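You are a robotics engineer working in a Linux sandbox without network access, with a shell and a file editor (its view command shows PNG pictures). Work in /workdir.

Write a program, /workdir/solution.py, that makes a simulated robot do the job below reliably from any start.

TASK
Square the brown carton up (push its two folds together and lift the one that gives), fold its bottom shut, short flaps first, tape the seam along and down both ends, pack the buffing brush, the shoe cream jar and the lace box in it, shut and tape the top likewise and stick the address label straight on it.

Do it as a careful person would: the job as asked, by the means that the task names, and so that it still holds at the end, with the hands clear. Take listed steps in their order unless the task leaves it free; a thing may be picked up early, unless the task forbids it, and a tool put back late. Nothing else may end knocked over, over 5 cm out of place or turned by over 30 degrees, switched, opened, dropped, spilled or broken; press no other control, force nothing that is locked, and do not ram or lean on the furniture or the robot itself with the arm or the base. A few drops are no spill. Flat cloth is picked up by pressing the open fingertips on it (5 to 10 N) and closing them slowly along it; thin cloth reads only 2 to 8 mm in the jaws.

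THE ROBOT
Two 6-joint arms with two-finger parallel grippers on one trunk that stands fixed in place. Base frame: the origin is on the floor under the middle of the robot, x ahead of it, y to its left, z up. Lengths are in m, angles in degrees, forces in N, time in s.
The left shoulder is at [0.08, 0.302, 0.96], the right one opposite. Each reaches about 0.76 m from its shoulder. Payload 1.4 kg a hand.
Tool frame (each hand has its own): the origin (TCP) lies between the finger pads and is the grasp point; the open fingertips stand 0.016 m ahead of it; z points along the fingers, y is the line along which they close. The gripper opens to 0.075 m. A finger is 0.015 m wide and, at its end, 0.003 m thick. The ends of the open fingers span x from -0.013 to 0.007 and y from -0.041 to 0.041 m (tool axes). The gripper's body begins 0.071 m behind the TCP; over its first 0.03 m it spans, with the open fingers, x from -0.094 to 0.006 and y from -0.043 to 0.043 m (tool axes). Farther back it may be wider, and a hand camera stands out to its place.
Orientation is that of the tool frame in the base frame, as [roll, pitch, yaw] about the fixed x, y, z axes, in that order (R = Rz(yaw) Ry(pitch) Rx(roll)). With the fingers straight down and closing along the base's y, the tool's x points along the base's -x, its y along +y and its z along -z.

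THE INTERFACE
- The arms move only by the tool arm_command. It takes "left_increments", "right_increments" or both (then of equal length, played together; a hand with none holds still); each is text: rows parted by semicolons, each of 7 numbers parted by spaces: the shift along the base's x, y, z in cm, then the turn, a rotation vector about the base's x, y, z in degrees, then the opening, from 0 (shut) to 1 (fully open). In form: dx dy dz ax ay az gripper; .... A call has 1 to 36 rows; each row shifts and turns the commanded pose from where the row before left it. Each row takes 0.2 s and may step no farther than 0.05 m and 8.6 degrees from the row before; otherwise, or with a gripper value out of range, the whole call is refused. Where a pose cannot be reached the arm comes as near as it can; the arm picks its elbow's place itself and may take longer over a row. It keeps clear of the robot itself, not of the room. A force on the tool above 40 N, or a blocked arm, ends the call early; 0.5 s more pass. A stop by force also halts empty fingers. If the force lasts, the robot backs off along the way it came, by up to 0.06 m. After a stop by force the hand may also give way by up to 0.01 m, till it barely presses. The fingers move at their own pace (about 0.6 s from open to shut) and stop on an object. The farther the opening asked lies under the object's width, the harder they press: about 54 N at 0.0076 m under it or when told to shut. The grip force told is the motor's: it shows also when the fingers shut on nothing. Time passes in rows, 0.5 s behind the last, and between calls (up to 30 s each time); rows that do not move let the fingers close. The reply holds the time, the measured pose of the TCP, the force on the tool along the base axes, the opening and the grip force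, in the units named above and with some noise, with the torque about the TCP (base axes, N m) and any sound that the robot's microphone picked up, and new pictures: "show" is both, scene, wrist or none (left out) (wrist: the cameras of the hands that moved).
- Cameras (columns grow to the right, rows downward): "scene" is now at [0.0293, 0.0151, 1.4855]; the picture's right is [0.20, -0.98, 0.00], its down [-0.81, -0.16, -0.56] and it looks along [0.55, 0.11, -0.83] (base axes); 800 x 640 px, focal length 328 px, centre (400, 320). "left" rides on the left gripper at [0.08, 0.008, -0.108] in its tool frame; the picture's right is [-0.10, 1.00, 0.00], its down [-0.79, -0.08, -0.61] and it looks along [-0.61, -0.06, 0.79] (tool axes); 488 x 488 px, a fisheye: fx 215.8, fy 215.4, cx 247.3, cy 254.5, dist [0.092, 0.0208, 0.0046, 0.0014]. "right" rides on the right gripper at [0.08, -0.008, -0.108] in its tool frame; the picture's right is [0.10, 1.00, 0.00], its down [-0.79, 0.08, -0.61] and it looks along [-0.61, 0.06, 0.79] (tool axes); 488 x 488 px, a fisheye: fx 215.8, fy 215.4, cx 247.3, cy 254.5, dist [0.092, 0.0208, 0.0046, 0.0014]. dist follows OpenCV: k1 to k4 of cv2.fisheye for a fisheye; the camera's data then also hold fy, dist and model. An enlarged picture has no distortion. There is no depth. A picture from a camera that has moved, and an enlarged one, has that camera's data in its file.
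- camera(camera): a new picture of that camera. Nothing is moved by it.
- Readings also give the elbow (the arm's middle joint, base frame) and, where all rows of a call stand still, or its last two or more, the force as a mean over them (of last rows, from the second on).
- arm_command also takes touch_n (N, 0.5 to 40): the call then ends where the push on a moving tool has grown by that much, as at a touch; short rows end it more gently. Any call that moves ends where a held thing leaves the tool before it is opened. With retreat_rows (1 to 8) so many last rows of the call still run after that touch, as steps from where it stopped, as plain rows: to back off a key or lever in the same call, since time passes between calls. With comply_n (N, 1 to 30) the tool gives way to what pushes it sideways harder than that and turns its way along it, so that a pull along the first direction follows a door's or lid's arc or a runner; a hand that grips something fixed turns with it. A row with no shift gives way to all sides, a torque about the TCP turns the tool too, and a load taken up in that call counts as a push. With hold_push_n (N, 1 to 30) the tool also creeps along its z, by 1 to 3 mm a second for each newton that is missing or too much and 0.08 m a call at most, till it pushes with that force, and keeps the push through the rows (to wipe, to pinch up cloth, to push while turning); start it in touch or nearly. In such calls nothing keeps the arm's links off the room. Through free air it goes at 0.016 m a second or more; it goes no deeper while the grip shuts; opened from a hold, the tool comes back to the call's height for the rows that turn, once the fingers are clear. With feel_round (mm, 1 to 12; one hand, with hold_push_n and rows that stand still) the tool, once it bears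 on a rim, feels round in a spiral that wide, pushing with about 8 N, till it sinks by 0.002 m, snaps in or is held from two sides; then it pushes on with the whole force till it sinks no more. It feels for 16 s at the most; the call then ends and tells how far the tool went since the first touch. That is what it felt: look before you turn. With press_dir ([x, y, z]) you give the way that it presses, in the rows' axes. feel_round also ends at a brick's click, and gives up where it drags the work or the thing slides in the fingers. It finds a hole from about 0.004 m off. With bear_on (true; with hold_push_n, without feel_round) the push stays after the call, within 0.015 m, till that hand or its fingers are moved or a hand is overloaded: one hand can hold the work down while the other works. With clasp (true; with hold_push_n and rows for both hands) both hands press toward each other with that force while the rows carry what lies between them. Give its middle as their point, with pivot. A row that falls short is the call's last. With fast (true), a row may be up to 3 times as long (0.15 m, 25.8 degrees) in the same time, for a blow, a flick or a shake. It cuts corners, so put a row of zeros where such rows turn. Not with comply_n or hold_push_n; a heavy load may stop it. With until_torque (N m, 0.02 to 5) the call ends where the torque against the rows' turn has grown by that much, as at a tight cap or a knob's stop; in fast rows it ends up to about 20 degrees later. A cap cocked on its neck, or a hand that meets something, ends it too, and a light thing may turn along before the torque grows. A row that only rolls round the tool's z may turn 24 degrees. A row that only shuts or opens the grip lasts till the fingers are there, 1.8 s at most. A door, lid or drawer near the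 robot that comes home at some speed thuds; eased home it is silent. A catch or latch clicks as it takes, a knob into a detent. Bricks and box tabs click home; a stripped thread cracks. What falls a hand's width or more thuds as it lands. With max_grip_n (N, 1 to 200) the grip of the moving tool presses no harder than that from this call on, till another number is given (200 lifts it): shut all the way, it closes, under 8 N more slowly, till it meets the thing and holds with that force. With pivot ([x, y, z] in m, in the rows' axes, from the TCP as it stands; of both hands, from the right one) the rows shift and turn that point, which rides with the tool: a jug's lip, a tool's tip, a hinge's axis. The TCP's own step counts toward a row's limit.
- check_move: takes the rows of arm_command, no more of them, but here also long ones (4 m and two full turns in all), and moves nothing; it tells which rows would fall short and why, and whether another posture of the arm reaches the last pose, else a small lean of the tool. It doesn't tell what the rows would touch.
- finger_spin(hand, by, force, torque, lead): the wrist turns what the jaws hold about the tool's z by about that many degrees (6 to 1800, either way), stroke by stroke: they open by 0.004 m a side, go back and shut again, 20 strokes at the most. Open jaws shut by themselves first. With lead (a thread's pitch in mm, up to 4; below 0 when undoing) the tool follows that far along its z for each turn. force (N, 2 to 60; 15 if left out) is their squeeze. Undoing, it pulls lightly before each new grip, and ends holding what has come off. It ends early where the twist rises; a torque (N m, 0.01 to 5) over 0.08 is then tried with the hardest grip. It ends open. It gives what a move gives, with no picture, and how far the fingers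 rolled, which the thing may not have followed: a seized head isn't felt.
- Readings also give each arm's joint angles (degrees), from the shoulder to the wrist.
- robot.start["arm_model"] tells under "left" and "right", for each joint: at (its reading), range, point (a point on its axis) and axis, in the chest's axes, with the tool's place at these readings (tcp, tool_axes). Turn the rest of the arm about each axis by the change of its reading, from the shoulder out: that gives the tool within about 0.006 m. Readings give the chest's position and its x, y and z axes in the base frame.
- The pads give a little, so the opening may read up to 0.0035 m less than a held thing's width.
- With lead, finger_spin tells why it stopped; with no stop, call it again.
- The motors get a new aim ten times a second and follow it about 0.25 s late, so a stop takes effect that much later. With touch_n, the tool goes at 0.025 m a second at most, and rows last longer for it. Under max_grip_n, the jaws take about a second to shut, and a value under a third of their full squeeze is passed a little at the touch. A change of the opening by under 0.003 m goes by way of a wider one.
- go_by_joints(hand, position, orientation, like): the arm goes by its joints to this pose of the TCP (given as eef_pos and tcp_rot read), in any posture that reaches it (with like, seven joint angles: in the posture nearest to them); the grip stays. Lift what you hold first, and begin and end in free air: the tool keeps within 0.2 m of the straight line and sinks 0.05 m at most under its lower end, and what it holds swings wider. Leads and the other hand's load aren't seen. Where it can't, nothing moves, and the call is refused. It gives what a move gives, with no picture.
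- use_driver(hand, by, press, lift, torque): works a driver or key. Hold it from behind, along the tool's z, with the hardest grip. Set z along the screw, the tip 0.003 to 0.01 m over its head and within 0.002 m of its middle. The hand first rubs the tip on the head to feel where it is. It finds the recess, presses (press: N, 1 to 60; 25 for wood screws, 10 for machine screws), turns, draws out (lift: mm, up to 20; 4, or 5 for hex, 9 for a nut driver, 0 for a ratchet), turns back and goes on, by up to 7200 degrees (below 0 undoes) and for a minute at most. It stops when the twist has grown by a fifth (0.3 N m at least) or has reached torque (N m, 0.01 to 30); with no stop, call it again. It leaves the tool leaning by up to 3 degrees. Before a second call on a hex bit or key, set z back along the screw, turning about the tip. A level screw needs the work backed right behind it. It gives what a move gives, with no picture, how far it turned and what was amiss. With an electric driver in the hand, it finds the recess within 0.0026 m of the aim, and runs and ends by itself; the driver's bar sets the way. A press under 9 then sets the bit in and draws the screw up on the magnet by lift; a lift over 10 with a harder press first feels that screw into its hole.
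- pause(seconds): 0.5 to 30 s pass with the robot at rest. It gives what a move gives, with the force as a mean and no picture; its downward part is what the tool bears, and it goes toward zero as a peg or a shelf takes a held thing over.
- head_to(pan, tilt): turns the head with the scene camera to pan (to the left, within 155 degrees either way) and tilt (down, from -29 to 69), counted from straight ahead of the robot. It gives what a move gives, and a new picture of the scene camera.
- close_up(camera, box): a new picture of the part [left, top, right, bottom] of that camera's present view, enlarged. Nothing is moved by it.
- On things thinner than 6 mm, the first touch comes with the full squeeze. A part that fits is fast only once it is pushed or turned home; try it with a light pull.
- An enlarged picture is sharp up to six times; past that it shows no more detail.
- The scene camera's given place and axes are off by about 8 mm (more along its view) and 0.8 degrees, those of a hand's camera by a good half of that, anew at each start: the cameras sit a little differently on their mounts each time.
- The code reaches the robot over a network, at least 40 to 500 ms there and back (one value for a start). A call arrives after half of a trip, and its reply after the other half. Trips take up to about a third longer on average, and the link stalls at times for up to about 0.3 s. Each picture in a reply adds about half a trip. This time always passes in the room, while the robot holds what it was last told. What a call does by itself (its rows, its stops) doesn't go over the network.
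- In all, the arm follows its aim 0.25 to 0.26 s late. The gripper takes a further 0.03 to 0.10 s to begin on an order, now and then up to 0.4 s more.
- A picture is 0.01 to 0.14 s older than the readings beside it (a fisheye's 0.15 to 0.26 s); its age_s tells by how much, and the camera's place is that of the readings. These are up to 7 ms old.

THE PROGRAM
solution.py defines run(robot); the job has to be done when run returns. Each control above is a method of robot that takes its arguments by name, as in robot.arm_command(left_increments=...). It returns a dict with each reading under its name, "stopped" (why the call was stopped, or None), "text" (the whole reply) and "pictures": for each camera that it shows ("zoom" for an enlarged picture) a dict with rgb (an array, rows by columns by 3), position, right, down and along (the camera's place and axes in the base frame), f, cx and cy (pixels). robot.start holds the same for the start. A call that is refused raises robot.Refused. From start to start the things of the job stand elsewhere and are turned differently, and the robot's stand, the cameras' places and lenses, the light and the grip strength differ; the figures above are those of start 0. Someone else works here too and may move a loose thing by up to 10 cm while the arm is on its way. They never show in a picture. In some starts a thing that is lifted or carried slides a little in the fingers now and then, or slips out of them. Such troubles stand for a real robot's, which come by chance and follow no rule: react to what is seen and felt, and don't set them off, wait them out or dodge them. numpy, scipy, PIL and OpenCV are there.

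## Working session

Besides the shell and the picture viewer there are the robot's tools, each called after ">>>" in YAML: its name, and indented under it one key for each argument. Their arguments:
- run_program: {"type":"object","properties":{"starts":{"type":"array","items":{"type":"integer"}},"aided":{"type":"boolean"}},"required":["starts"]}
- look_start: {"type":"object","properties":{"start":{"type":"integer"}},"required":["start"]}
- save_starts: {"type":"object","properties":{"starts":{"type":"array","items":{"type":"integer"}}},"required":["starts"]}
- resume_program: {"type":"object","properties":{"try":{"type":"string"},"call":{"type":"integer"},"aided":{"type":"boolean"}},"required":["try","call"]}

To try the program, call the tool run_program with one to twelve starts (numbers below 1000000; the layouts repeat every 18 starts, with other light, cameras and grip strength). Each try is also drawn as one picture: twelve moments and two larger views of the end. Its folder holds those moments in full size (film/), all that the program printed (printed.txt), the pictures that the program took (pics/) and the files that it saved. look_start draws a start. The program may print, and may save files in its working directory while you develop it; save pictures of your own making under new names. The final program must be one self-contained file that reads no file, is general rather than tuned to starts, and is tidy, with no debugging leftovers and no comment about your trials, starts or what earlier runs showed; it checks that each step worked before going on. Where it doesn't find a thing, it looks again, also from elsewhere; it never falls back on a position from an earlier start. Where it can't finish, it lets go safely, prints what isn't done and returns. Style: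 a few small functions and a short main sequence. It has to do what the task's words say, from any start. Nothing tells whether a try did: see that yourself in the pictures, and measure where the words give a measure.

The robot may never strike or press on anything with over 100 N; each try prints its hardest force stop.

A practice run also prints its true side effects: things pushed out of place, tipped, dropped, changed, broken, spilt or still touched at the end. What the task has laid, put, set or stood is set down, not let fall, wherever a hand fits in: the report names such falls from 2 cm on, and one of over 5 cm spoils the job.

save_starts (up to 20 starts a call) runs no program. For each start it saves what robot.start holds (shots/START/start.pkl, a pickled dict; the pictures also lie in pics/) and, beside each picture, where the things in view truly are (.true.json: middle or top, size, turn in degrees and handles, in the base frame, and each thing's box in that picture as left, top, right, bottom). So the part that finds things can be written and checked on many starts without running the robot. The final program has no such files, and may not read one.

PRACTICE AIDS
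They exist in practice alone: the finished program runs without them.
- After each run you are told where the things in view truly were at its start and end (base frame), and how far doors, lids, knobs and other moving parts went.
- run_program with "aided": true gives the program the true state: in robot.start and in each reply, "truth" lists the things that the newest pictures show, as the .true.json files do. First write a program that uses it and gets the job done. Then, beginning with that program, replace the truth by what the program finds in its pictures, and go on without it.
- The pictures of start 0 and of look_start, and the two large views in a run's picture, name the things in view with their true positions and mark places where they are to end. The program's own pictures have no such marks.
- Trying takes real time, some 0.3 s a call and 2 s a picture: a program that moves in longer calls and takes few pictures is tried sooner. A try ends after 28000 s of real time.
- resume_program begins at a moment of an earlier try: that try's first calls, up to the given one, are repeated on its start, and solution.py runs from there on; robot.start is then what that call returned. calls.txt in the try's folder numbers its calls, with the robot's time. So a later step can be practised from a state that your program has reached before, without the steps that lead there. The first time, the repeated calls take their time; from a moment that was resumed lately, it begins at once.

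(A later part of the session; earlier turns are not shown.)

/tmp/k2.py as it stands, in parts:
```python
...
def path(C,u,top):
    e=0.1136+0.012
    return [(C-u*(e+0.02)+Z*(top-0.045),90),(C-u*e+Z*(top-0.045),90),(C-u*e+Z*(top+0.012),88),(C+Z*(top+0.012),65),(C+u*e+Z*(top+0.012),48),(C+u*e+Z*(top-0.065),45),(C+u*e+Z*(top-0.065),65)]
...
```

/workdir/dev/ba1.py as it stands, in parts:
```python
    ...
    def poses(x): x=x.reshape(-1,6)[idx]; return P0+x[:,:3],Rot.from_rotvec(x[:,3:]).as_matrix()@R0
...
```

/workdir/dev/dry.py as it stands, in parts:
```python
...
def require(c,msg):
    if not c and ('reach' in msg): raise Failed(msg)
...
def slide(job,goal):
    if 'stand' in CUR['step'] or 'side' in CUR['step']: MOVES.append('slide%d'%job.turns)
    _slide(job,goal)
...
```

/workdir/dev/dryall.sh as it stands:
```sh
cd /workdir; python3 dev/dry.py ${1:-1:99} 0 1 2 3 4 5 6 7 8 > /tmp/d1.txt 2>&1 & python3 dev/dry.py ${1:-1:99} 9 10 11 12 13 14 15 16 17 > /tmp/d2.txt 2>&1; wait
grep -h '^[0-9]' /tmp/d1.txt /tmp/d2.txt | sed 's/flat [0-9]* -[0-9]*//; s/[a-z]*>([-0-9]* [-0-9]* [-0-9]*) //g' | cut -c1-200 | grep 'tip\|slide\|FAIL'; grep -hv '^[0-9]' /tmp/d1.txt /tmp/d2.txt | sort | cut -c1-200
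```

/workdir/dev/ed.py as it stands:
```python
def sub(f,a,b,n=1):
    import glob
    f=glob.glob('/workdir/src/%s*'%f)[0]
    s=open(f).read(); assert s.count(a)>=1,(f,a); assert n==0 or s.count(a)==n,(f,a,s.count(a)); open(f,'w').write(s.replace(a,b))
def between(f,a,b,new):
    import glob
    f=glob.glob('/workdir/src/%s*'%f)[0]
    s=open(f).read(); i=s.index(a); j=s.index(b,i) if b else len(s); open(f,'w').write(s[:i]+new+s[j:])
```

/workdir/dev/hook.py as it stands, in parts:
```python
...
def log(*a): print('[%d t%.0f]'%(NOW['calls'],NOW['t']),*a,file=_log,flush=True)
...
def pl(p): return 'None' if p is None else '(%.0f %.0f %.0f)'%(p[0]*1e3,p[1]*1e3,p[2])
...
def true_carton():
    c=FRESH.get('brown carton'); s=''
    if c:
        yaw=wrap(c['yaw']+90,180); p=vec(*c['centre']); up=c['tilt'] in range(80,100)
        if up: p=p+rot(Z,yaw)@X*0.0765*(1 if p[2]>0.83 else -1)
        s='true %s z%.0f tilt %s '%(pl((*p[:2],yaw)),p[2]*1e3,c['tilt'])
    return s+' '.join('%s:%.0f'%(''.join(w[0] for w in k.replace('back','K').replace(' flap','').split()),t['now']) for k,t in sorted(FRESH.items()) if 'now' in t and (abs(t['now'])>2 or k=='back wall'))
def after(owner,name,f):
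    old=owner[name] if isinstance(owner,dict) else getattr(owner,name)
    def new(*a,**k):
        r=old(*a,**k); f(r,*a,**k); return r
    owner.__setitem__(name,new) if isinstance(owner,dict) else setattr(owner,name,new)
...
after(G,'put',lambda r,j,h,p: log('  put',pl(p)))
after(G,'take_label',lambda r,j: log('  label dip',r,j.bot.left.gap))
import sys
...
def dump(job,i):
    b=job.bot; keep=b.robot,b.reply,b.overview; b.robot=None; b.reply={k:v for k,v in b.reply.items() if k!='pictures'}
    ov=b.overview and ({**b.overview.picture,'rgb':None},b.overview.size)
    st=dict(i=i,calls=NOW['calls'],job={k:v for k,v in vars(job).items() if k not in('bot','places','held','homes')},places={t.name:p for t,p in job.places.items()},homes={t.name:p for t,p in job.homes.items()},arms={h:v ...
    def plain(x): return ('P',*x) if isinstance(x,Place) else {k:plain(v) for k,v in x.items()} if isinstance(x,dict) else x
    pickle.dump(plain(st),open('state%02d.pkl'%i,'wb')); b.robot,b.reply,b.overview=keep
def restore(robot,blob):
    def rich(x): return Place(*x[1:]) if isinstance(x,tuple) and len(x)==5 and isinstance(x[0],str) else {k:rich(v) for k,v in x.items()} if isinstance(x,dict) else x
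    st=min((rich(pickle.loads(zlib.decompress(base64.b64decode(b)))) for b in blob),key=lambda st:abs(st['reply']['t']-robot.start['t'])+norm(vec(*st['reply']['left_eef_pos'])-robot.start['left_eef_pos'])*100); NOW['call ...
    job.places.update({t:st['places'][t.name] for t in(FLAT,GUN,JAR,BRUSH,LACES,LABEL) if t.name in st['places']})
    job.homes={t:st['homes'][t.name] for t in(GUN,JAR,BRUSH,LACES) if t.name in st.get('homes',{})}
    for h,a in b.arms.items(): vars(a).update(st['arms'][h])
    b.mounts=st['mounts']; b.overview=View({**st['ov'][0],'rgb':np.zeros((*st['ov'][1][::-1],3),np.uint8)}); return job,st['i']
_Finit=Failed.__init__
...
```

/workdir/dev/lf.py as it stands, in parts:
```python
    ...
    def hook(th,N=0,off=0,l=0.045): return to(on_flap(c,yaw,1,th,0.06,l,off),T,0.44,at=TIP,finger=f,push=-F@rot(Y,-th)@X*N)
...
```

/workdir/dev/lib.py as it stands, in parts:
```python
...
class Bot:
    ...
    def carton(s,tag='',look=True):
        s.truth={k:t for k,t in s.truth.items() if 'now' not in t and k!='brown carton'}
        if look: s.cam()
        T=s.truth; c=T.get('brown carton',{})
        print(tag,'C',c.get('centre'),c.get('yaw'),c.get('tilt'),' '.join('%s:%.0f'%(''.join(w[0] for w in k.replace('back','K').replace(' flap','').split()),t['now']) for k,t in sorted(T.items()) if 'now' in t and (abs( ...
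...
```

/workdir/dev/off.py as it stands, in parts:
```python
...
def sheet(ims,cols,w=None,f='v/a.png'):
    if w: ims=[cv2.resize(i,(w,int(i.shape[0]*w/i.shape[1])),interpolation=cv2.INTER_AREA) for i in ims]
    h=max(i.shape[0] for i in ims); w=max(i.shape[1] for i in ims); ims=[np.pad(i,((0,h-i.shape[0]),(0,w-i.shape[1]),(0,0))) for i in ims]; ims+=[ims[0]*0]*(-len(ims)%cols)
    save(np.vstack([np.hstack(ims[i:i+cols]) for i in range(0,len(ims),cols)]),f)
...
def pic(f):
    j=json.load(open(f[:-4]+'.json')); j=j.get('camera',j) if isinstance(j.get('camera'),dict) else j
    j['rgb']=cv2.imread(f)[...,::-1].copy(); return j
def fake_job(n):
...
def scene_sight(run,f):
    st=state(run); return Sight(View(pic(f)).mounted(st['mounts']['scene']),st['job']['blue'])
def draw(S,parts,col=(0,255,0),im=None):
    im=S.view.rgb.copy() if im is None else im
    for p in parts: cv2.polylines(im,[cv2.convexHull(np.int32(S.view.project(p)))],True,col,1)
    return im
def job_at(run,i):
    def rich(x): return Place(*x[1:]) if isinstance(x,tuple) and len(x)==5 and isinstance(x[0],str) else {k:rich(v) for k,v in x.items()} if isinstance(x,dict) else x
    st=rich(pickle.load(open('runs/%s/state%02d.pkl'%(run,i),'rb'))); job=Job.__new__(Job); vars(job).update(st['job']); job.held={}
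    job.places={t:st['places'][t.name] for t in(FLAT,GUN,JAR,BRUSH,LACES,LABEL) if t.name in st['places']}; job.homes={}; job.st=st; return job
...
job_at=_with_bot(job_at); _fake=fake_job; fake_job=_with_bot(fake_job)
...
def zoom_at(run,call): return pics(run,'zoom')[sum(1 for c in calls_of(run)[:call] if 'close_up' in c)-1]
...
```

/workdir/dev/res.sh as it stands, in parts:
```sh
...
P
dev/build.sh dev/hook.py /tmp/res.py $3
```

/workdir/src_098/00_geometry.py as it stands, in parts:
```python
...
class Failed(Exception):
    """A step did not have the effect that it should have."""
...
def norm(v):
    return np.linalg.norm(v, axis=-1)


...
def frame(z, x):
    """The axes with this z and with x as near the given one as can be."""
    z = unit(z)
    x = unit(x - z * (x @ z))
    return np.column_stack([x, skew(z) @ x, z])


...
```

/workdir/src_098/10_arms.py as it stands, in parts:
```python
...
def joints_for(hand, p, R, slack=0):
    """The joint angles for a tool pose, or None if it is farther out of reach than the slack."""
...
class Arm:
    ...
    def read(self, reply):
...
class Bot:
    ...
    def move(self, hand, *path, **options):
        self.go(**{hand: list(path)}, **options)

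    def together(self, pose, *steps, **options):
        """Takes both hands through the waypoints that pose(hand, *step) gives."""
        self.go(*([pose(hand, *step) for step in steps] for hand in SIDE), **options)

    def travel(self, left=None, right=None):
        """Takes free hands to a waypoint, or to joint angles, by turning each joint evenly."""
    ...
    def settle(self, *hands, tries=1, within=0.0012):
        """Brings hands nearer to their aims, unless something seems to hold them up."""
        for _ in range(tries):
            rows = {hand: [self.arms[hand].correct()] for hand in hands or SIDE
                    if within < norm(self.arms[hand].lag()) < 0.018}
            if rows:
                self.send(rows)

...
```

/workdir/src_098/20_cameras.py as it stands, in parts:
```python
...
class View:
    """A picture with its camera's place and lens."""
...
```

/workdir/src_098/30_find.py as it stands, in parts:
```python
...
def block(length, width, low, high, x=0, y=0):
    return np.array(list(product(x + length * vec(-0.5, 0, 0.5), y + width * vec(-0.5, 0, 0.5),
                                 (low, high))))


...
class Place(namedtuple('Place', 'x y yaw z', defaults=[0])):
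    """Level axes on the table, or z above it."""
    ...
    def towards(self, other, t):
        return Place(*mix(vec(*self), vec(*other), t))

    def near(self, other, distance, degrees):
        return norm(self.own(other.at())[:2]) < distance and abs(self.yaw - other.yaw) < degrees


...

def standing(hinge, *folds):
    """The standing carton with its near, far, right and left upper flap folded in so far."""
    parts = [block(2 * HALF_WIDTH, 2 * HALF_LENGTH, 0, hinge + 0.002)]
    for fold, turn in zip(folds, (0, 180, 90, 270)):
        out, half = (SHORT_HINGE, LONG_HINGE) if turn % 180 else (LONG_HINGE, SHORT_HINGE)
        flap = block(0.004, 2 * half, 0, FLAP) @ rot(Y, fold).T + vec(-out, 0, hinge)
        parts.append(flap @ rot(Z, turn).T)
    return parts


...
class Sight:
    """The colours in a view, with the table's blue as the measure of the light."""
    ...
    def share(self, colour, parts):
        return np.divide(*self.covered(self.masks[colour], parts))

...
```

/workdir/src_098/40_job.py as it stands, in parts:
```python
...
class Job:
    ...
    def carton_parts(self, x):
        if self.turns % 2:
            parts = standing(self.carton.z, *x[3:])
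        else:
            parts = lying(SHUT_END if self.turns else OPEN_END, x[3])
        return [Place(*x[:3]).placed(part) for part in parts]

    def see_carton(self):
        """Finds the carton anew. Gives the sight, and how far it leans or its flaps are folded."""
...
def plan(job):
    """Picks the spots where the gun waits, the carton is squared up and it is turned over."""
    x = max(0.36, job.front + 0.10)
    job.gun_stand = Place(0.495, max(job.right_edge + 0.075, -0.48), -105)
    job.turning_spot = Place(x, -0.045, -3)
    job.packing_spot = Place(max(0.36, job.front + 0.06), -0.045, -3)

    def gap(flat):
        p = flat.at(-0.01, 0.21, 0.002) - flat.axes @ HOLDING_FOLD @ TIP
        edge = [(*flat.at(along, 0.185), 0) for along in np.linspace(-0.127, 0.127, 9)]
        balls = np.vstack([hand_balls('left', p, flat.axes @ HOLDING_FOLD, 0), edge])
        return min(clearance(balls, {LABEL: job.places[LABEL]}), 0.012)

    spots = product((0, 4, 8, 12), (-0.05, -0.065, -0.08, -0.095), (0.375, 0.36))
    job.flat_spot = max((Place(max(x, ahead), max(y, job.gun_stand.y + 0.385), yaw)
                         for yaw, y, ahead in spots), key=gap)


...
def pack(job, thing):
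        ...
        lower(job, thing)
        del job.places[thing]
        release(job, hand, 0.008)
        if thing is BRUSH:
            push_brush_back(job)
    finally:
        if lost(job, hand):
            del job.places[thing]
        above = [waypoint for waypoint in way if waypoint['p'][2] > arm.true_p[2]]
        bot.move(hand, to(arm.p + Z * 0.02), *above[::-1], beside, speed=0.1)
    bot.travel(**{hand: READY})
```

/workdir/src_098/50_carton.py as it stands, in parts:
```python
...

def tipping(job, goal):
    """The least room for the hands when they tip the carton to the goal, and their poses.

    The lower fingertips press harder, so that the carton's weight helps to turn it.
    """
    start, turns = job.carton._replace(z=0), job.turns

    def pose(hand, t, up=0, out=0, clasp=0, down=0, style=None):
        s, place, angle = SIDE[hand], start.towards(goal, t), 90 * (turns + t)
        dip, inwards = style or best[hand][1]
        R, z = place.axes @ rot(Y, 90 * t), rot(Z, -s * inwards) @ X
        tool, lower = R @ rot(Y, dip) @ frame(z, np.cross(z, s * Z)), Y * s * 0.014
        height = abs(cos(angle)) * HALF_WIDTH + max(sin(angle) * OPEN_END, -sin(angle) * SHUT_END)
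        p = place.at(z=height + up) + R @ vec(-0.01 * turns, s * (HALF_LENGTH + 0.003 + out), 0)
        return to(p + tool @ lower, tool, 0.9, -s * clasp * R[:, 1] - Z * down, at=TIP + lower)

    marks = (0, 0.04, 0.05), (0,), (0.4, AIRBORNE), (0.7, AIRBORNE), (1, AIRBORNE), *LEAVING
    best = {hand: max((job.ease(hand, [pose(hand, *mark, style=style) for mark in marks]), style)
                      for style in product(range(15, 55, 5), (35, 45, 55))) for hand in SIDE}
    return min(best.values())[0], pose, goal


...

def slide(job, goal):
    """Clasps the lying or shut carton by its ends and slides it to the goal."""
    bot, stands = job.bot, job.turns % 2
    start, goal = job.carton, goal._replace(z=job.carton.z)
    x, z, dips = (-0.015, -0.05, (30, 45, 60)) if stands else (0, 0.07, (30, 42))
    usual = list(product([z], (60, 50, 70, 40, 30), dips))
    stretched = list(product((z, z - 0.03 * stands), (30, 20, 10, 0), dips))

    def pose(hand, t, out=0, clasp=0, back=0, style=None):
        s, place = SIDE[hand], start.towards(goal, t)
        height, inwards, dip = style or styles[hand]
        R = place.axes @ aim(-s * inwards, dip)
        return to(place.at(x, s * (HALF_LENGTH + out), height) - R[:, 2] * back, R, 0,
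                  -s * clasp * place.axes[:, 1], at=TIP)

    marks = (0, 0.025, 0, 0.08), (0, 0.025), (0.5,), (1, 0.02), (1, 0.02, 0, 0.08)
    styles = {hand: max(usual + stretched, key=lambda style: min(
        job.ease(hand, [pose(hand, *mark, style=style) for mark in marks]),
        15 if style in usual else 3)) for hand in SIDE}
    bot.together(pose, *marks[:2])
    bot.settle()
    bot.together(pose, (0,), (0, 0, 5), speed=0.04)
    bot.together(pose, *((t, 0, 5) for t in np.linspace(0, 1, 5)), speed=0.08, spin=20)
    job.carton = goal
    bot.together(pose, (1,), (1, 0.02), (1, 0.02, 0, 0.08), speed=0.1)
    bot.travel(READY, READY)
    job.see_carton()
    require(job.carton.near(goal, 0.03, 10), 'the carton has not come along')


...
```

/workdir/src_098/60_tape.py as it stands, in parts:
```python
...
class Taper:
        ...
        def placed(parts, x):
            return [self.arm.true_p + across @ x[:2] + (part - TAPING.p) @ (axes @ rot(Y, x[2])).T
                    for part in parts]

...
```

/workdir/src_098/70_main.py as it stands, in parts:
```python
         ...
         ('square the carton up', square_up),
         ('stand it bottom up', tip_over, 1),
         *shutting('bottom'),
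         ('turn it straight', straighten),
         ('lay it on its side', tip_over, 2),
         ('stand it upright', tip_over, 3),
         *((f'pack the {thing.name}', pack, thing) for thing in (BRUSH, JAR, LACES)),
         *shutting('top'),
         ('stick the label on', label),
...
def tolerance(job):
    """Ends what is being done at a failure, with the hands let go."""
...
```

```bash
cd /workdir; cat > /tmp/e.py <<'E'
exec(open('/workdir/dev/ed.py').read())
sub('30','''def standing(hinge, *folds):''','''def askew(skew):
    """The standing carton with all its flaps upright, its long walls turned against its ends."""
    body = block(2 * HALF_WIDTH, 2 * HALF_LENGTH, 0, 2 * OPEN_END)
    return [body + np.outer(body[:, 1], vec(-sin(skew), cos(skew) - 1, 0))]


def standing(hinge, *folds):''')
sub('40','''    job.packing_spot = Place(max(0.36, job.front + 0.06), -0.045, -3)''','''    job.packing_spot = job.turning_spot._replace(x=np.clip(0.39, job.front + 0.065, x))''')
sub('40','''        above = [waypoint for waypoint in way if waypoint['p'][2] > arm.true_p[2]]
        bot.move(hand, to(arm.p + Z * 0.02), *above[::-1], beside, speed=0.1)
''','''        above = [waypoint for waypoint in way if waypoint['p'][2] > arm.true_p[2]]
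        for waypoint in (to(arm.p + Z * 0.02), *above[::-1], beside):
            with suppress(Failed):
                bot.move(hand, waypoint, speed=0.1)
''')
between('50','def tipping(job, goal):','def slide(job, goal):','''def clasping(job, goal, tips=True, skew=0):
    """The least room for hands that take the carton to the goal by its ends, and their poses.

    On the way they tip it, or else take the skew out of it. The lower fingertips press harder,
    so that the carton's weight helps to turn it.
    """
    start, turns = job.carton._replace(z=0), job.turns - (not tips)

    def pose(hand, t, up=0, out=0, clasp=0, down=0, style=None):
        s, place, tipped = SIDE[hand], start.towards(goal, t), 90 * (t if tips else 1)
        (dip, inwards), angle = style or best[hand][1], 90 * turns + tipped
        R, z = place.axes @ rot(Y, tipped), rot(Z, -s * inwards) @ X
        tool, lower = R @ rot(Y, dip) @ frame(z, np.cross(z, s * Z)), Y * s * 0.014
        height = abs(cos(angle)) * HALF_WIDTH + max(sin(angle) * OPEN_END, -sin(angle) * SHUT_END)
        outwards = s * place.axes @ rot(Z, mix(skew, -np.clip(skew, -6, 6), t)) @ Y
        p = place.at(z=height + up) + outwards * (HALF_LENGTH + 0.003 + out) + tool @ lower
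        return to(p - R[:, 0] * 0.01 * turns, tool, 0.9, -clasp * outwards - Z * down,
                  at=TIP + lower)

    marks = (0, 0.04, 0.05), (0,), (0.4, AIRBORNE), (0.7, AIRBORNE), (1, AIRBORNE), *LEAVING
    best = {hand: max((job.ease(hand, [pose(hand, *mark, style=style) for mark in marks]), style)
                      for style in product(range(15, 55, 5), (35, 45, 55))) for hand in SIDE}
    return min(best.values())[0], pose, goal


def easiest_clasping(job, spot, **how):
    goals = (spot._replace(y=spot.y + aside, yaw=spot.yaw + turn)
             for aside, turn in product((0, 0.015, -0.012), (0, -4)))
    return max((clasping(job, goal, **how) for goal in goals), key=lambda way: min(way[0], 7))


def carry(job, pose, lift):
    """Clasps the carton, takes it through the poses and sets it down."""
    bot = job.bot
    bot.travel(*(pose(hand, 0, 0.04, 0.05) for hand in SIDE))
    bot.together(pose, (0, 0, 0.025))
    bot.settle()
    bot.together(pose, (0,), (0, 0, 0, 10), speed=0.04)
    require(abs(norm(bot.left.now() - bot.right.now()) - 2 * HALF_LENGTH) < 0.028,
            'the hands do not have the carton between them')
    with tolerance(job):
        bot.together(pose, *((t, lift, 0, 10) for t in np.linspace(0, 1, 10)), speed=0.1, spin=30)
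        bot.together(pose, (1, -0.003, 0, 10), (1, -0.003, 0, 10, 2), speed=0.04)
        bot.together(pose, (1,), *LEAVING, speed=0.06)
        bot.travel(READY, READY)


def see_tipped(job, goal):
    """Finds out which way up the carton is: on top it is bare card, or taped, or open and dark."""
    sight, top = job.sight(goal.at(z=0.09), 0.2), [goal.placed(block(0.18, 0.16, 0.17, 0.17))]
    lit, taped = sight.share('lit', top) / max(sight.share('carton', top), 0.01), job.turns > 0
    job.turns = 2 * taped if lit > 0.82 else 3 if taped and lit < 0.25 else 1
    job.folds = [90 * (taped and job.turns == 1)] * 4
    job.carton = goal._replace(z=HINGES[job.turns])


def tip_over(job, turns):
    """Tips the carton away from the robot, unless it has had so many quarter turns already."""
    if job.turns >= turns:
        return
    spot = job.packing_spot if job.turns == 2 else job.turning_spot
    job.see_carton()
    ease, pose, goal = easiest_clasping(job, spot)
    if ease < 5 and not job.carton.near(job.turning_spot, 0.012, 3):
        slide(job, job.turning_spot)
        ease, pose, goal = easiest_clasping(job, spot)
    carry(job, pose, AIRBORNE)
    see_tipped(job, goal)
    require(job.turns >= turns, 'the carton has not turned')


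def see_skew(job):
    """Finds the standing, open carton anew, and tells how far out of square it is."""
    if job.turns == 3:
        job.see_carton()
        return 0
    *place, skew = job.sight(job.carton._replace(z=0.09).at(), 0.3).fit(
        'carton', lambda x: [Place(*x[:3]).placed(part) for part in askew(x[3])],
        [(*job.carton[:3], skew) for skew in (0, -25, 25)], (0.012, 0.012, 4, 4))
    job.carton = Place(*place, job.carton.z)
    return skew


def true_up(job):
    """Sees to it that the tipped, open carton stands square and on its spot."""
    spot = job.packing_spot if job.turns == 3 else job.turning_spot
    for _ in range(3):
        skew = see_skew(job)
        if abs(skew) < 9 and job.carton.near(spot, 0.035, 14):
            return
        _, pose, goal = easiest_clasping(job, spot, tips=False, skew=skew)
        carry(job, pose, 0.003)
        job.carton = goal._replace(z=job.carton.z)
    raise Failed('the carton does not stand square on its spot')


''')
sub('70','''         ('stand it bottom up', tip_over, 1),
''','''         ('stand it bottom up', tip_over, 1),
         ('true it up for folding', true_up),
''')
sub('70','''         ('stand it upright', tip_over, 3),
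''','''         ('stand it upright', tip_over, 3),
         ('true it up for packing', true_up),
''')
E
python3 /tmp/e.py; cat dev/ed.py; cat dev/dry.py | head -60
```

```text
def sub(f,a,b,n=1):
    import glob
    f=glob.glob('/workdir/src/%s*'%f)[0]
    s=open(f).read(); assert s.count(a)>=1,(f,a); assert n==0 or s.count(a)==n,(f,a,s.count(a)); open(f,'w').write(s.replace(a,b))
def between(f,a,b,new):
    import glob
    f=glob.glob('/workdir/src/%s*'%f)[0]
    s=open(f).read(); i=s.index(a); j=s.index(b,i) if b else len(s); open(f,'w').write(s[:i]+new+s[j:])
# kinematic dry run of all layouts: margins and clearances
exec(open('/workdir/dev/off.py').read())
import inspect
G=globals(); REC={}; CUR=dict(job=None,step='')
class FakeRobot:
    Refused=Exception
def where():
    names=[(f.function,f.lineno) for f in inspect.stack(0) if f.filename.startswith('src/') and f.filename[4:6] in('40','50','60','70')]
    return '%s:%d'%names[0]+('<'+names[1][0] if len(names)>1 else '')
def note(kind,val,limit,txt=''):
    if val<limit:
        k=(CUR['step'],kind,where()); 
        if val<REC.get(k,(99,))[0]: REC[k]=(val,txt)
def fread(a,reply):
    pass
_cmd=Arm.command
def fcmd(a):
    r=_cmd(a); job=CUR['job']; p=a.p-a.R@a.point(); a.true_p,a.true_R,a.true_q=p,a.R,a.q; a.gap=a.grip*OPENING
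    held=job.held.get(a.hand)
    if held: a.gap=held[1].width
    note('give '+a.hand[0],1000*(0.11-norm(r[0]-p)),0)
    q=a.q; m=np.minimum(q-LIMITS[:,0],LIMITS[:,1]-q); note('limit '+a.hand[0],m.min(),1.5,'J%d'%(m.argmin()+1)); note('straight '+a.hand[0],q[2]-14,8)
    balls=hand_balls(a.hand,p,a.R,max(a.grip,a.gap/OPENING)); a.balls=balls
    for t,pl in job.places.items():
        if t is FLAT or t is CUR.get('but') or t in [h[0] for h in job.held.values()]: continue
        d=distance(balls[:,:3],pl,t.bulk)-balls[:,3]; note('near %s %s'%(a.hand[0],t.name.split()[-1]),1000*d.min(),6,'b%d'%d.argmin())
    o=job.bot.arms[OTHER[a.hand]]
    if hasattr(o,'balls'): note('hands',1000*(norm(balls[:,None,:3]-o.balls[None,:,:3])-balls[:,3,None]-o.balls[None,:,3]).min(),8)
    if job.carton is not None and job.turns%2:
        c=job.carton._replace(z=0); note('carton '+a.hand[0],1000*(distance(balls[8:,:3],c,[block(2*HALF_WIDTH,2*HALF_LENGTH,0,job.carton.z)])-balls[8:,3]).min(),3 if 'pack' not in CUR['step'] else -99)
    if job.carton is not None and where().startswith(('tip_over','slide','pack','tape','stick','square','pick','hover','take_label')) and any(f.function=='travel' for f in inspect.stack(0)):
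        c=job.carton._replace(z=0); up=job.turns%2; top=(job.carton.z+FLAP*(job.folds[0]<80)) if up else 2*HALF_WIDTH
        note('travel '+a.hand[0],1000*(distance(balls[:,:3],c,[block(2*HALF_WIDTH if up else 0.254,2*HALF_LENGTH,0,top)])-balls[:,3]).min(),10)
    if held:
        th,g=held; R=a.R@g.R.T; pts=p+(np.vstack(th.bulk)-g.p)@R.T
        if th is GUN and job.carton and job.turns%2 and where().startswith(('tape','put','cut','hover','take')): note('gun-carton',1000*distance(pts,job.carton._replace(z=0),[block(2*HALF_WIDTH,2*HALF_LENGTH,0,job.carton.z)]).min(),30)
        for t,pl in job.places.items():
            if t is not FLAT and t is not th: note('load %s-%s'%(th.name.split()[-1],t.name.split()[-1]),1000*distance(pts,pl,t.bulk).min(),3)
    return r
Arm.command=fcmd
Bot.send=lambda *a,**k: None; Bot.pause=lambda *a,**k: None; Bot.heard=lambda *a: True
def require(c,msg):
    if not c and ('reach' in msg): raise Failed(msg)
def carton_near(job):
    if job.carton is None: return
    parts=np.vstack(job.carton_parts((*job.carton[:3],*(job.folds if job.turns%2 else [0]))))
    for t,pl in job.places.items():
        if t is not FLAT and t not in [h[0] for h in job.held.values()]: note('carton-'+t.name.split()[-1],1000*distance(parts,pl,t.bulk).min(),12)
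Job.see_carton=lambda j,*a,**k: (carton_near(j),(NS(share=lambda *a:1),vec(0,0,0,0)))[1]
Job.find=lambda j,t,*a,**k: j.places[t]
Taper.see_gun=lambda t,**k: setattr(t,'ray',unit(vec(.6,-.3,-.7))) or True
def look_down(job,hand,thing): return job.places[thing]
def see_flat(job):
    f=job.places[FLAT]
    if CUR.get('dragged'):
        g=job.flat_spot; f=job.places[FLAT]=Place(g.x,g.y,f.yaw+np.clip(g.yaw-f.yaw,-25,25))
    CUR['dragged']=1; out=f.placed(np.array([(x,y,0.006) for x in np.linspace(-.127,.127,9) for y in np.linspace(-.185,.185,13)]))
    for t,pl in job.places.items():
        if t is not FLAT: note('flat-'+t.name.split()[-1],1000*distance(out,pl,t.bulk).min(),5)
    return f
```

```bash
cd /workdir; sed -n 60,120p dev/dry.py; cat > dev/t_skew.py <<'E'
exec(open('/workdir/dev/off.py').read())
for d in sorted(glob.glob('runs/09[45]_*')):
    run=d[5:]
    if not os.path.exists(d+'/state07.pkl'): continue
    job=job_at(run,7); S=scene_sight(run,zoom_at(run,job.st['calls'])); job.sight=lambda *a: S; c=job.carton; job.carton=job.turning_spot._replace(z=HINGES[1])
    L=[l for l in open(d+'/log.txt').read().split('== 7 ')[0].split('\n') if '  carton' in l][-1]
    t=time.time(); s=see_skew(job); print(run,np.round(job.carton[:3],3),round(s,1),L.split('true')[-1],round(time.time()-t,1))
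job=fake_job(7); f='runs/098_start115/pics/268_zoom.png'; S=Sight(View(pic(f))); job.sight=lambda *a: S; job.turns=1; job.carton=job.turning_spot._replace(z=HINGES[1]); s=see_skew(job); print(job.carton,s)
im=draw(S,[job.carton._replace(z=0).placed(p) for p in askew(s)])
job.places={LABEL:job.places[LABEL]}; print('ease',easiest_clasping(job,job.turning_spot,tips=False,skew=s)[0])
job=fake_job(8); f='runs/098_start116/pics/457_zoom.png'; S=Sight(View(pic(f))); job.sight=lambda *a: S; job.turns=3; job.carton=Place(0.36,-0.045,-3,HINGES[3]); s=see_skew(job); print(job.carton,s)
im2=draw(S,job.carton_parts((*job.carton[:3],0,0,0,0)))
job.places={LABEL:job.places[LABEL]}; print('ease',easiest_clasping(job,job.packing_spot,tips=False,skew=s)[0],job.packing_spot)
sheet([im,im2],2,600)
E
python3 dev/t_skew.py
```

```text
    return f
def wrapbut(name,which):
    old=G[name]
    def new(job,*a,**k):
        keep=CUR.get('but'); CUR['but']=which(job,*a); r=old(job,*a,**k); CUR['but']=keep; return r
    G[name]=new
wrapbut('pick',lambda j,t,*a:t); wrapbut('put',lambda j,h,*a:j.held[h][0]); wrapbut('take_label',lambda j:LABEL)
_put=put
def put(job,hand,place):
    if CUR['step'].startswith(('make room','lay the tape')): MOVES.append('%s>(%.0f %.0f %.0f)'%(job.held[hand][0].name.split()[-1],place.x*1e3,place.y*1e3,place.yaw))
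    return _put(job,hand,place)
def fake_bot():
    b=Bot.__new__(Bot); b.arms={}
    for h in SIDE:
        p,R=tool_pose(h,READY); b.arms[h]=Arm(h,{h+'_eef_pos':p,h+'_tcp_rot':Rotation.from_matrix(R).as_euler('xyz',degrees=True),h+'_finger_gap':0.075,h+'_grip_force':0,h+'_joint angles':np.insert(READY,2,0)})
    b.left,b.right=b.arms.values(); return b
def crack(bot,along,_c=crack):
    bot.go(to(push=-Z*6-along*18),to(push=along*24)); bot.go(right=to(bot.right.p+Z*.05+along*.01)); return True
def take_folds(bot,carton,*a,_t=take_folds):
    with suppress(Failed): _t(bot,carton,*a)
    bot.go(right=to(carton.at(-0.01,-0.185,0.01)))
def let_go(job): raise Failed('let go')
def see_tipped(job,goal):
    job.turns+=1; job.folds=[0]*4; job.carton=goal._replace(z=HINGES[job.turns]); carton_near(job)
    if goal not in(job.turning_spot,job.packing_spot): MOVES.append('tip%d>(%.0f %.0f)'%(job.turns,goal.y*1e3,goal.yaw))
label_turn=lambda j:None
def label(job): stick_label(job)
STEPS[25]=(STEPS[25][0],label)
_slide=slide
def slide(job,goal):
    if 'stand' in CUR['step'] or 'side' in CUR['step']: MOVES.append('slide%d'%job.turns)
    _slide(job,goal)
args=sys.argv[1:]; first,last=(int(x) for x in args[0].split(':')) if args else (1,99)
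ALL={}
for n in ([int(a) for a in args[1:]] or range(18)):
    job=fake_job(n); job.bot=fake_bot(); job.bot.places=job.places; CUR.update(job=job,dragged=0); REC.clear(); MOVES=[]; t0=time.time(); fail=''
    for i,(name,step,*a) in list(enumerate(STEPS))[1:last]:
        CUR['step']=name
        if i==first: REC.clear()
        try: step(job,*a)
        except Failed as e:
            import traceback; fail='FAILED %s %s %s'%(name,e,[(f.name,f.lineno) for f in traceback.extract_tb(e.__traceback__) if f.filename[4:6] in('40','50','60','70')]); break
    print(n,'flat %.0f %.0f'%(job.flat_spot.x*1e3,job.flat_spot.y*1e3),' '.join(MOVES),'%.0fs'%(time.time()-t0),fail)
    for k,v in REC.items(): ALL.setdefault(k,[]).append('%d:%.0f%s'%(n,*v))
for k,v in ALL.items(): print(k,' '.join(v))
094_start18 [ 0.394 -0.029 -3.25 ] 0.0  (395 -34 -3) z866 tilt 90 Kw:90 lw:90 rw:90 0.2
094_start19 [ 0.364 -0.058 -3.5  ] 2.0  (367 -56 -2) z866 tilt 90 Kw:92 lw:88 rw:88 0.2
094_start20 [ 0.362 -0.046 -3.75 ] 2.0  (362 -45 -2) z866 tilt 90 lw:88 rw:88 0.2
094_start21 [ 0.39  -0.048 -3.75 ] 1.2  (393 -47 -3) z866 tilt 90 Kw:91 lw:89 rw:89 0.2
094_start24 [ 0.407 -0.046 -3.   ] 0.8  (400 -45 -3) z866 tilt 90 lw:89 rw:89 0.1
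094_start25 [ 0.36  -0.046 -3.25 ] 2.0  (358 -44 -1) z866 tilt 90 Kw:93 lw:87 rw:87 0.2
094_start28 [ 0.356 -0.03  -4.   ] 10.0  (364 -19 5) z866 tilt 90 lw:80 rw:80 0.1
094_start29 [ 0.363 -0.046 -4.   ] 0.5  (362 -41 -3) z866 tilt 90 lw:89 rw:89 0.2
094_start31 [ 0.363 -0.044 -3.5  ] 1.2  (369 -47 -3) z866 tilt 90 Kw:91 lw:89 rw:89 0.2
094_start32 [ 0.399 -0.058 -7.75 ] 1.2  (399 -59 -7) z866 tilt 90 Kw:92 lw:88 rw:88 0.1
094_start35 [ 0.358 -0.049 -4.   ] 5.0  (358 -52 0) z866 tilt 90 Kw:95 lw:85 rw:85 0.2
095_start100 [ 0.36  -0.046 -3.25 ] 0.5  (363 -44 -3) z866 tilt 90 Kw:91 lw:89 rw:89 0.1
095_start101 [ 0.362 -0.047 -3.5  ] 0.2  (363 -46 -3) z866 tilt 90 Kw:90 lw:90 rw:90 0.2
095_start102 [ 0.361 -0.047 -3.5  ] 3.5  (366 -40 -1) z866 tilt 90 Kw:94 lw:86 rw:86 0.2
095_start103 [ 0.362 -0.046 -4.   ] 1.5  (368 -46 -2) z866 tilt 90 Kw:91 lw:89 rw:89 0.1
095_start104 [ 0.396 -0.056 -6.5  ] 0.0  (398 -60 -7) z866 tilt 90 Kw:91 lw:89 rw:89 0.2
095_start105 [ 0.391 -0.046 -3.75 ] 0.2  (395 -49 -4) z866 tilt 90 Kw:90 lw:90 rw:90 0.2
095_start106 [ 0.365 -0.048 -4.   ] 1.5  (360 -47 -3) z866 tilt 90 Kw:92 lw:88 rw:88 0.2
095_start107 [ 0.364 -0.047 -2.75 ] 1.5  (365 -47 -3) z866 tilt 90 Kw:91 lw:89 rw:89 0.2
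095_start108 [ 0.4   -0.046 -3.75 ] 1.2  (399 -45 -2) z866 tilt 90 Kw:91 lw:89 rw:89 0.2
095_start109 [ 0.364 -0.058 -3.75 ] 1.8  (365 -60 -2) z866 tilt 90 Kw:92 lw:88 rw:88 0.2
095_start110 [ 0.363 -0.046 -3.5  ] 2.2  (362 -51 -2) z866 tilt 90 Kw:92 lw:88 rw:88 0.2
095_start23 [ 0.448 -0.057 -2.5  ] -1.2  (444 -55 -3) z866 tilt 90 Kw:90 lw:90 rw:90 0.2
Place(x=np.float64(0.29774999999999996), y=np.float64(-0.05399999999999999), yaw=np.float64(0.25), z=0.1765) 28.5
ease -1.3722118786608348
Place(x=np.float64(0.21599999999999986), y=np.float64(-0.0435), yaw=np.float64(0.25), z=0.1025) 0
ease 3.7215760429543536 Place(x=np.float64(0.39), y=-0.045, yaw=-3, z=0)
```

View /workdir/v/a.png

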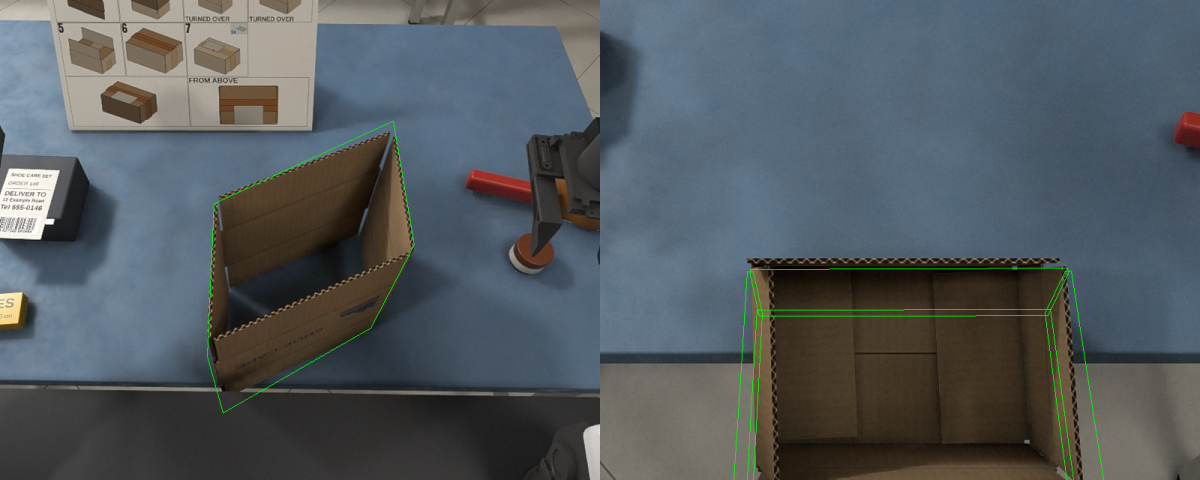

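```bash
cd /workdir; python3 - <<'E'
s=open('dev/dry.py').read()
s=s.replace("STEPS[25]=(STEPS[25][0],label)","STEPS[27]=(STEPS[27][0],label)\ndef see_skew(job): return 0")
s=s.replace("('tip_over','slide',","('carry','slide',")
open('dev/dry.py','w').write(s)
s=open('dev/hook.py').read()
s=s.replace("st=dict(i=i,calls","st=dict(v2=1,i=i,calls").replace("return job,st['i']","return job,st['i']+(0 if 'v2' in st else (st['i']>7)+(st['i']>16))")
s=s.replace("after(G,'take_label'","after(G,'see_skew',lambda r,j: log('  skew',r,pl(j.carton),true_carton()))\nafter(G,'see_tipped',lambda r,j,g: log('  tipped',j.turns,true_carton()))\nafter(G,'take_label'")
open('dev/hook.py','w').write(s)
E
cat > /tmp/t.py <<'E'
exec(open('/workdir/dev/off.py').read())
for n,turns,c,skew in ((7,1,(0.298,-0.054,0.25),28.5),(7,1,(0.33,-0.045,-3),20),(7,1,(0.356,-0.03,-4),10),(8,3,(0.216,-0.0435,0),0),(8,3,(0.26,-0.0435,0),0),(8,3,(0.31,-0.0435,0),0),(5,3,(0.45,-0.0435,0),0)):
    job=fake_job(n); job.places={LABEL:job.places[LABEL]}; job.turns=turns; job.carton=Place(*c,HINGES[turns]); goal=job.turning_spot if turns==1 else job.packing_spot
    e,pose,goal=easiest_clasping(job,goal,tips=False,skew=skew); print(c,skew,'ease %.1f'%e)
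    marks=(0,0.04,0.05),(0,),(0.4,AIRBORNE),(0.7,AIRBORNE),(1,AIRBORNE),*LEAVING
    for h in SIDE:
        R=sorted(((round(job.ease(h,[pose(h,*m,style=st) for m in marks]),1),st) for st in product(range(-15,65,5),(25,35,45,55,65))),reverse=True)
        w=pose(h,0); print('  ',h,R[:4],joints_for(h,w['p']-w['R']@w['at'],w['R']).round())
E
python3 /tmp/t.py | sed 's/np.float64//g'; bash dev/dryall.sh | cut -c1-180
```

```text
0  tip1>(-30 -3) 7s 
1  tip1>(-30 -3) 8s 
2  tip3>(-57 -3) 6s 
4  tip3>(-30 -3) 6s 
5  tip1>(-30 -3) 7s 
7  tip1>(-57 -3) tip3>(-30 -3) 8s 
8  tip1>(-30 -3) 7s 
10  slide0 tip2>(-57 -3) tip3>(-57 -3) 7s 
11  slide0 tip2>(-57 -3) tip3>(-57 -3) 7s 
13  slide0 tip2>(-30 -3) slide2 tip3>(-30 -3) 9s 
14  slide0 tip2>(-57 -3) tip3>(-57 -3) 9s 
15  tip1>(-30 -3) 6s 
('make room on the left', 'near l label', 'take:185<pick') 12:3b3
('square the carton up', 'give r', 'square_up:132') 0:-14 1:-10 2:-12 3:-14 4:-12 5:-14 6:-14 7:-12 8:-15
('square the carton up', 'give r', 'square_up:132') 9:-12 10:-15 11:-15 12:-10 13:-12 14:-15 15:-14 16:-12 17:-12
('square the carton up', 'give r', 'swing:109<square_up') 0:-3 3:-4 5:-8 6:-4 8:-2
('square the carton up', 'give r', 'swing:109<square_up') 10:-2 11:-2 14:-10 15:-3
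('stand it bottom up', 'travel l', 'carry:186<tip_over') 2:4 3:7 4:4 6:6 7:1
('stand it bottom up', 'travel l', 'carry:186<tip_over') 9:4 16:4 17:4
('stand it upright', 'near l label', 'carry:184<tip_over') 13:2b6
('stand it upright', 'near l label', 'carry:185<tip_over') 10:4b6 11:4b6 13:3b6
('tape the bottom', 'give l', 'shut_long_flaps:412<seal') 0:-4 1:-4 2:-4 3:-4 4:-4 5:-4 6:-4 7:-4 8:-4
('tape the bottom', 'give l', 'shut_long_flaps:412<seal') 9:-4 10:-4 11:-4 12:-4 13:-4 14:-4 15:-4 16:-4 17:-4
('tape the top', 'give l', 'shut_long_flaps:412<seal') 0:-9 1:-9 2:-9 3:-9 4:-9 5:-9 6:-9 7:-9 8:-9
('tape the top', 'give l', 'shut_long_flaps:412<seal') 9:-9 10:-9 11:-9 12:-9 13:-9 14:-9 15:-9 16:-9 17:-9Traceback (most recent call last):
  File "/tmp/t.py", line 3, in <module>
    job=fake_job(n); job.places={LABEL:job.places[LABEL]}; job.turns=turns; job.carton=Place(*c,HINGES[turns]); goal=job.turning_spot if turns==1 else job.packing_spot
  File "<string>", line 53, in g
  File "<string>", line 29, in fake_job
  File "src/30_find.py", line 26, in at
    return self.placed(vec(x, y, z))
           ~~~~~~~~~~~^^^^^^^^^^^^^^
  File "src/30_find.py", line 23, in placed
    return vec(self.x, self.y, TABLE + self.z) + points @ self.axes.T
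                                                          ^^^^^^^^^
  File "src/30_find.py", line 20, in axes
    return rot(Z, self.yaw)
  File "src/00_geometry.py", line 70, in rot
    K = skew(axis)
TypeError: 'float' object is not callable
```

```bash
cd /workdir; grep -n "skew" src/00* src/20* src/10*; sed -i 's/\bskew(/crosser(/g' src/00_geometry.py src/20_cameras.py; grep -n -A3 "def crosser" src/00*; python3 /tmp/t.py | sed 's/np.float64//g'
```

```text
src/00_geometry.py:64:def skew(v):
src/00_geometry.py:70:    K = skew(axis)
src/00_geometry.py:86:    return np.column_stack([x, skew(z) @ x, z])
64:def crosser(v):
65-    return np.array([[0, -v[2], v[1]], [v[2], 0, -v[0]], [-v[1], v[0], 0]])
66-
67-
(0.298, -0.054, 0.25) 28.5 ease -1.4
   left [((-1.4), (40, 45)), ((-1.6), (35, 35)), ((-2.7), (30, 35)), ((-2.7), (30, 25))] [ 21.  22. 131.  45.  35. 119.]
   right [(30, (0, 45)), (30, (-5, 55)), (30, (-5, 45)), (30, (-10, 55))] [ -3.  29. 114.  55.  46.  86.]
(0.33, -0.045, -3) 20 ease 11.8
   left [((11.8), (30, 55)), ((11.1), (25, 55)), ((11.0), (25, 45)), ((10.5), (20, 55))] [ 13.  28. 125.  43.  31. 106.]
   right [(30, (0, 55)), (30, (-5, 55)), (30, (-10, 55)), (30, (-15, 55))] [ -3.  28. 114.  52.  45.  90.]
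(0.356, -0.03, -4) 10 ease 17.3
   left [((17.3), (25, 55)), ((16.9), (20, 55)), ((16.6), (15, 55)), ((16.4), (-15, 65))] [  8.  35. 112.  52.  34.  96.]
   right [((27.2), (5, 55)), ((27.2), (0, 55)), ((27.2), (-5, 55)), ((27.2), (-10, 55))] [ -4.  31. 118.  45.  35.  91.]
(0.216, -0.0435, 0) 0 ease 3.7
   left [((3.7), (40, 45)), ((3.3), (45, 55)), ((3.3), (35, 45)), ((3.3), (35, 35))] [ 17.  30. 139.  34.  36. 113.]
   right [((25.2), (15, 35)), ((24.2), (15, 45)), ((23.6), (15, 55)), ((22.5), (10, 55))] [  1.  11. 150.  34.  55.  91.]
(0.26, -0.0435, 0) 0 ease 7.8
   left [((7.8), (35, 45)), ((6.6), (30, 45)), ((6.0), (30, 35)), ((5.5), (25, 45))] [ 15.  32. 130.  37.  38. 110.]
   right [((28.6), (15, 45)), ((28.6), (10, 45)), ((27.7), (5, 45)), ((27.6), (5, 55))] [ -5.  24. 140.  35.  46.  84.]
(0.31, -0.0435, 0) 0 ease 10.3
   left [((10.3), (30, 45)), ((9.6), (30, 35)), ((9.4), (25, 45)), ((9.0), (25, 55))] [ 13.  36. 120.  41.  40. 108.]
   right [((29.7), (0, 55)), ((28.7), (0, 45)), ((28.7), (-5, 45)), ((28.7), (-10, 45))] [ -4.  31. 128.  40.  46.  85.]
(0.45, -0.0435, 0) 0 ease 14.0
   left [((15.1), (20, 45)), ((14.9), (-15, 55)), ((14.7), (15, 45)), ((14.7), (-10, 55))] [  9.  53.  83.  54.  43. 103.]
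   right [((29.7), (0, 55)), ((28.6), (0, 45)), ((28.6), (-5, 45)), ((28.6), (-10, 45))] [-2. 52. 85. 60. 46. 87.]
```

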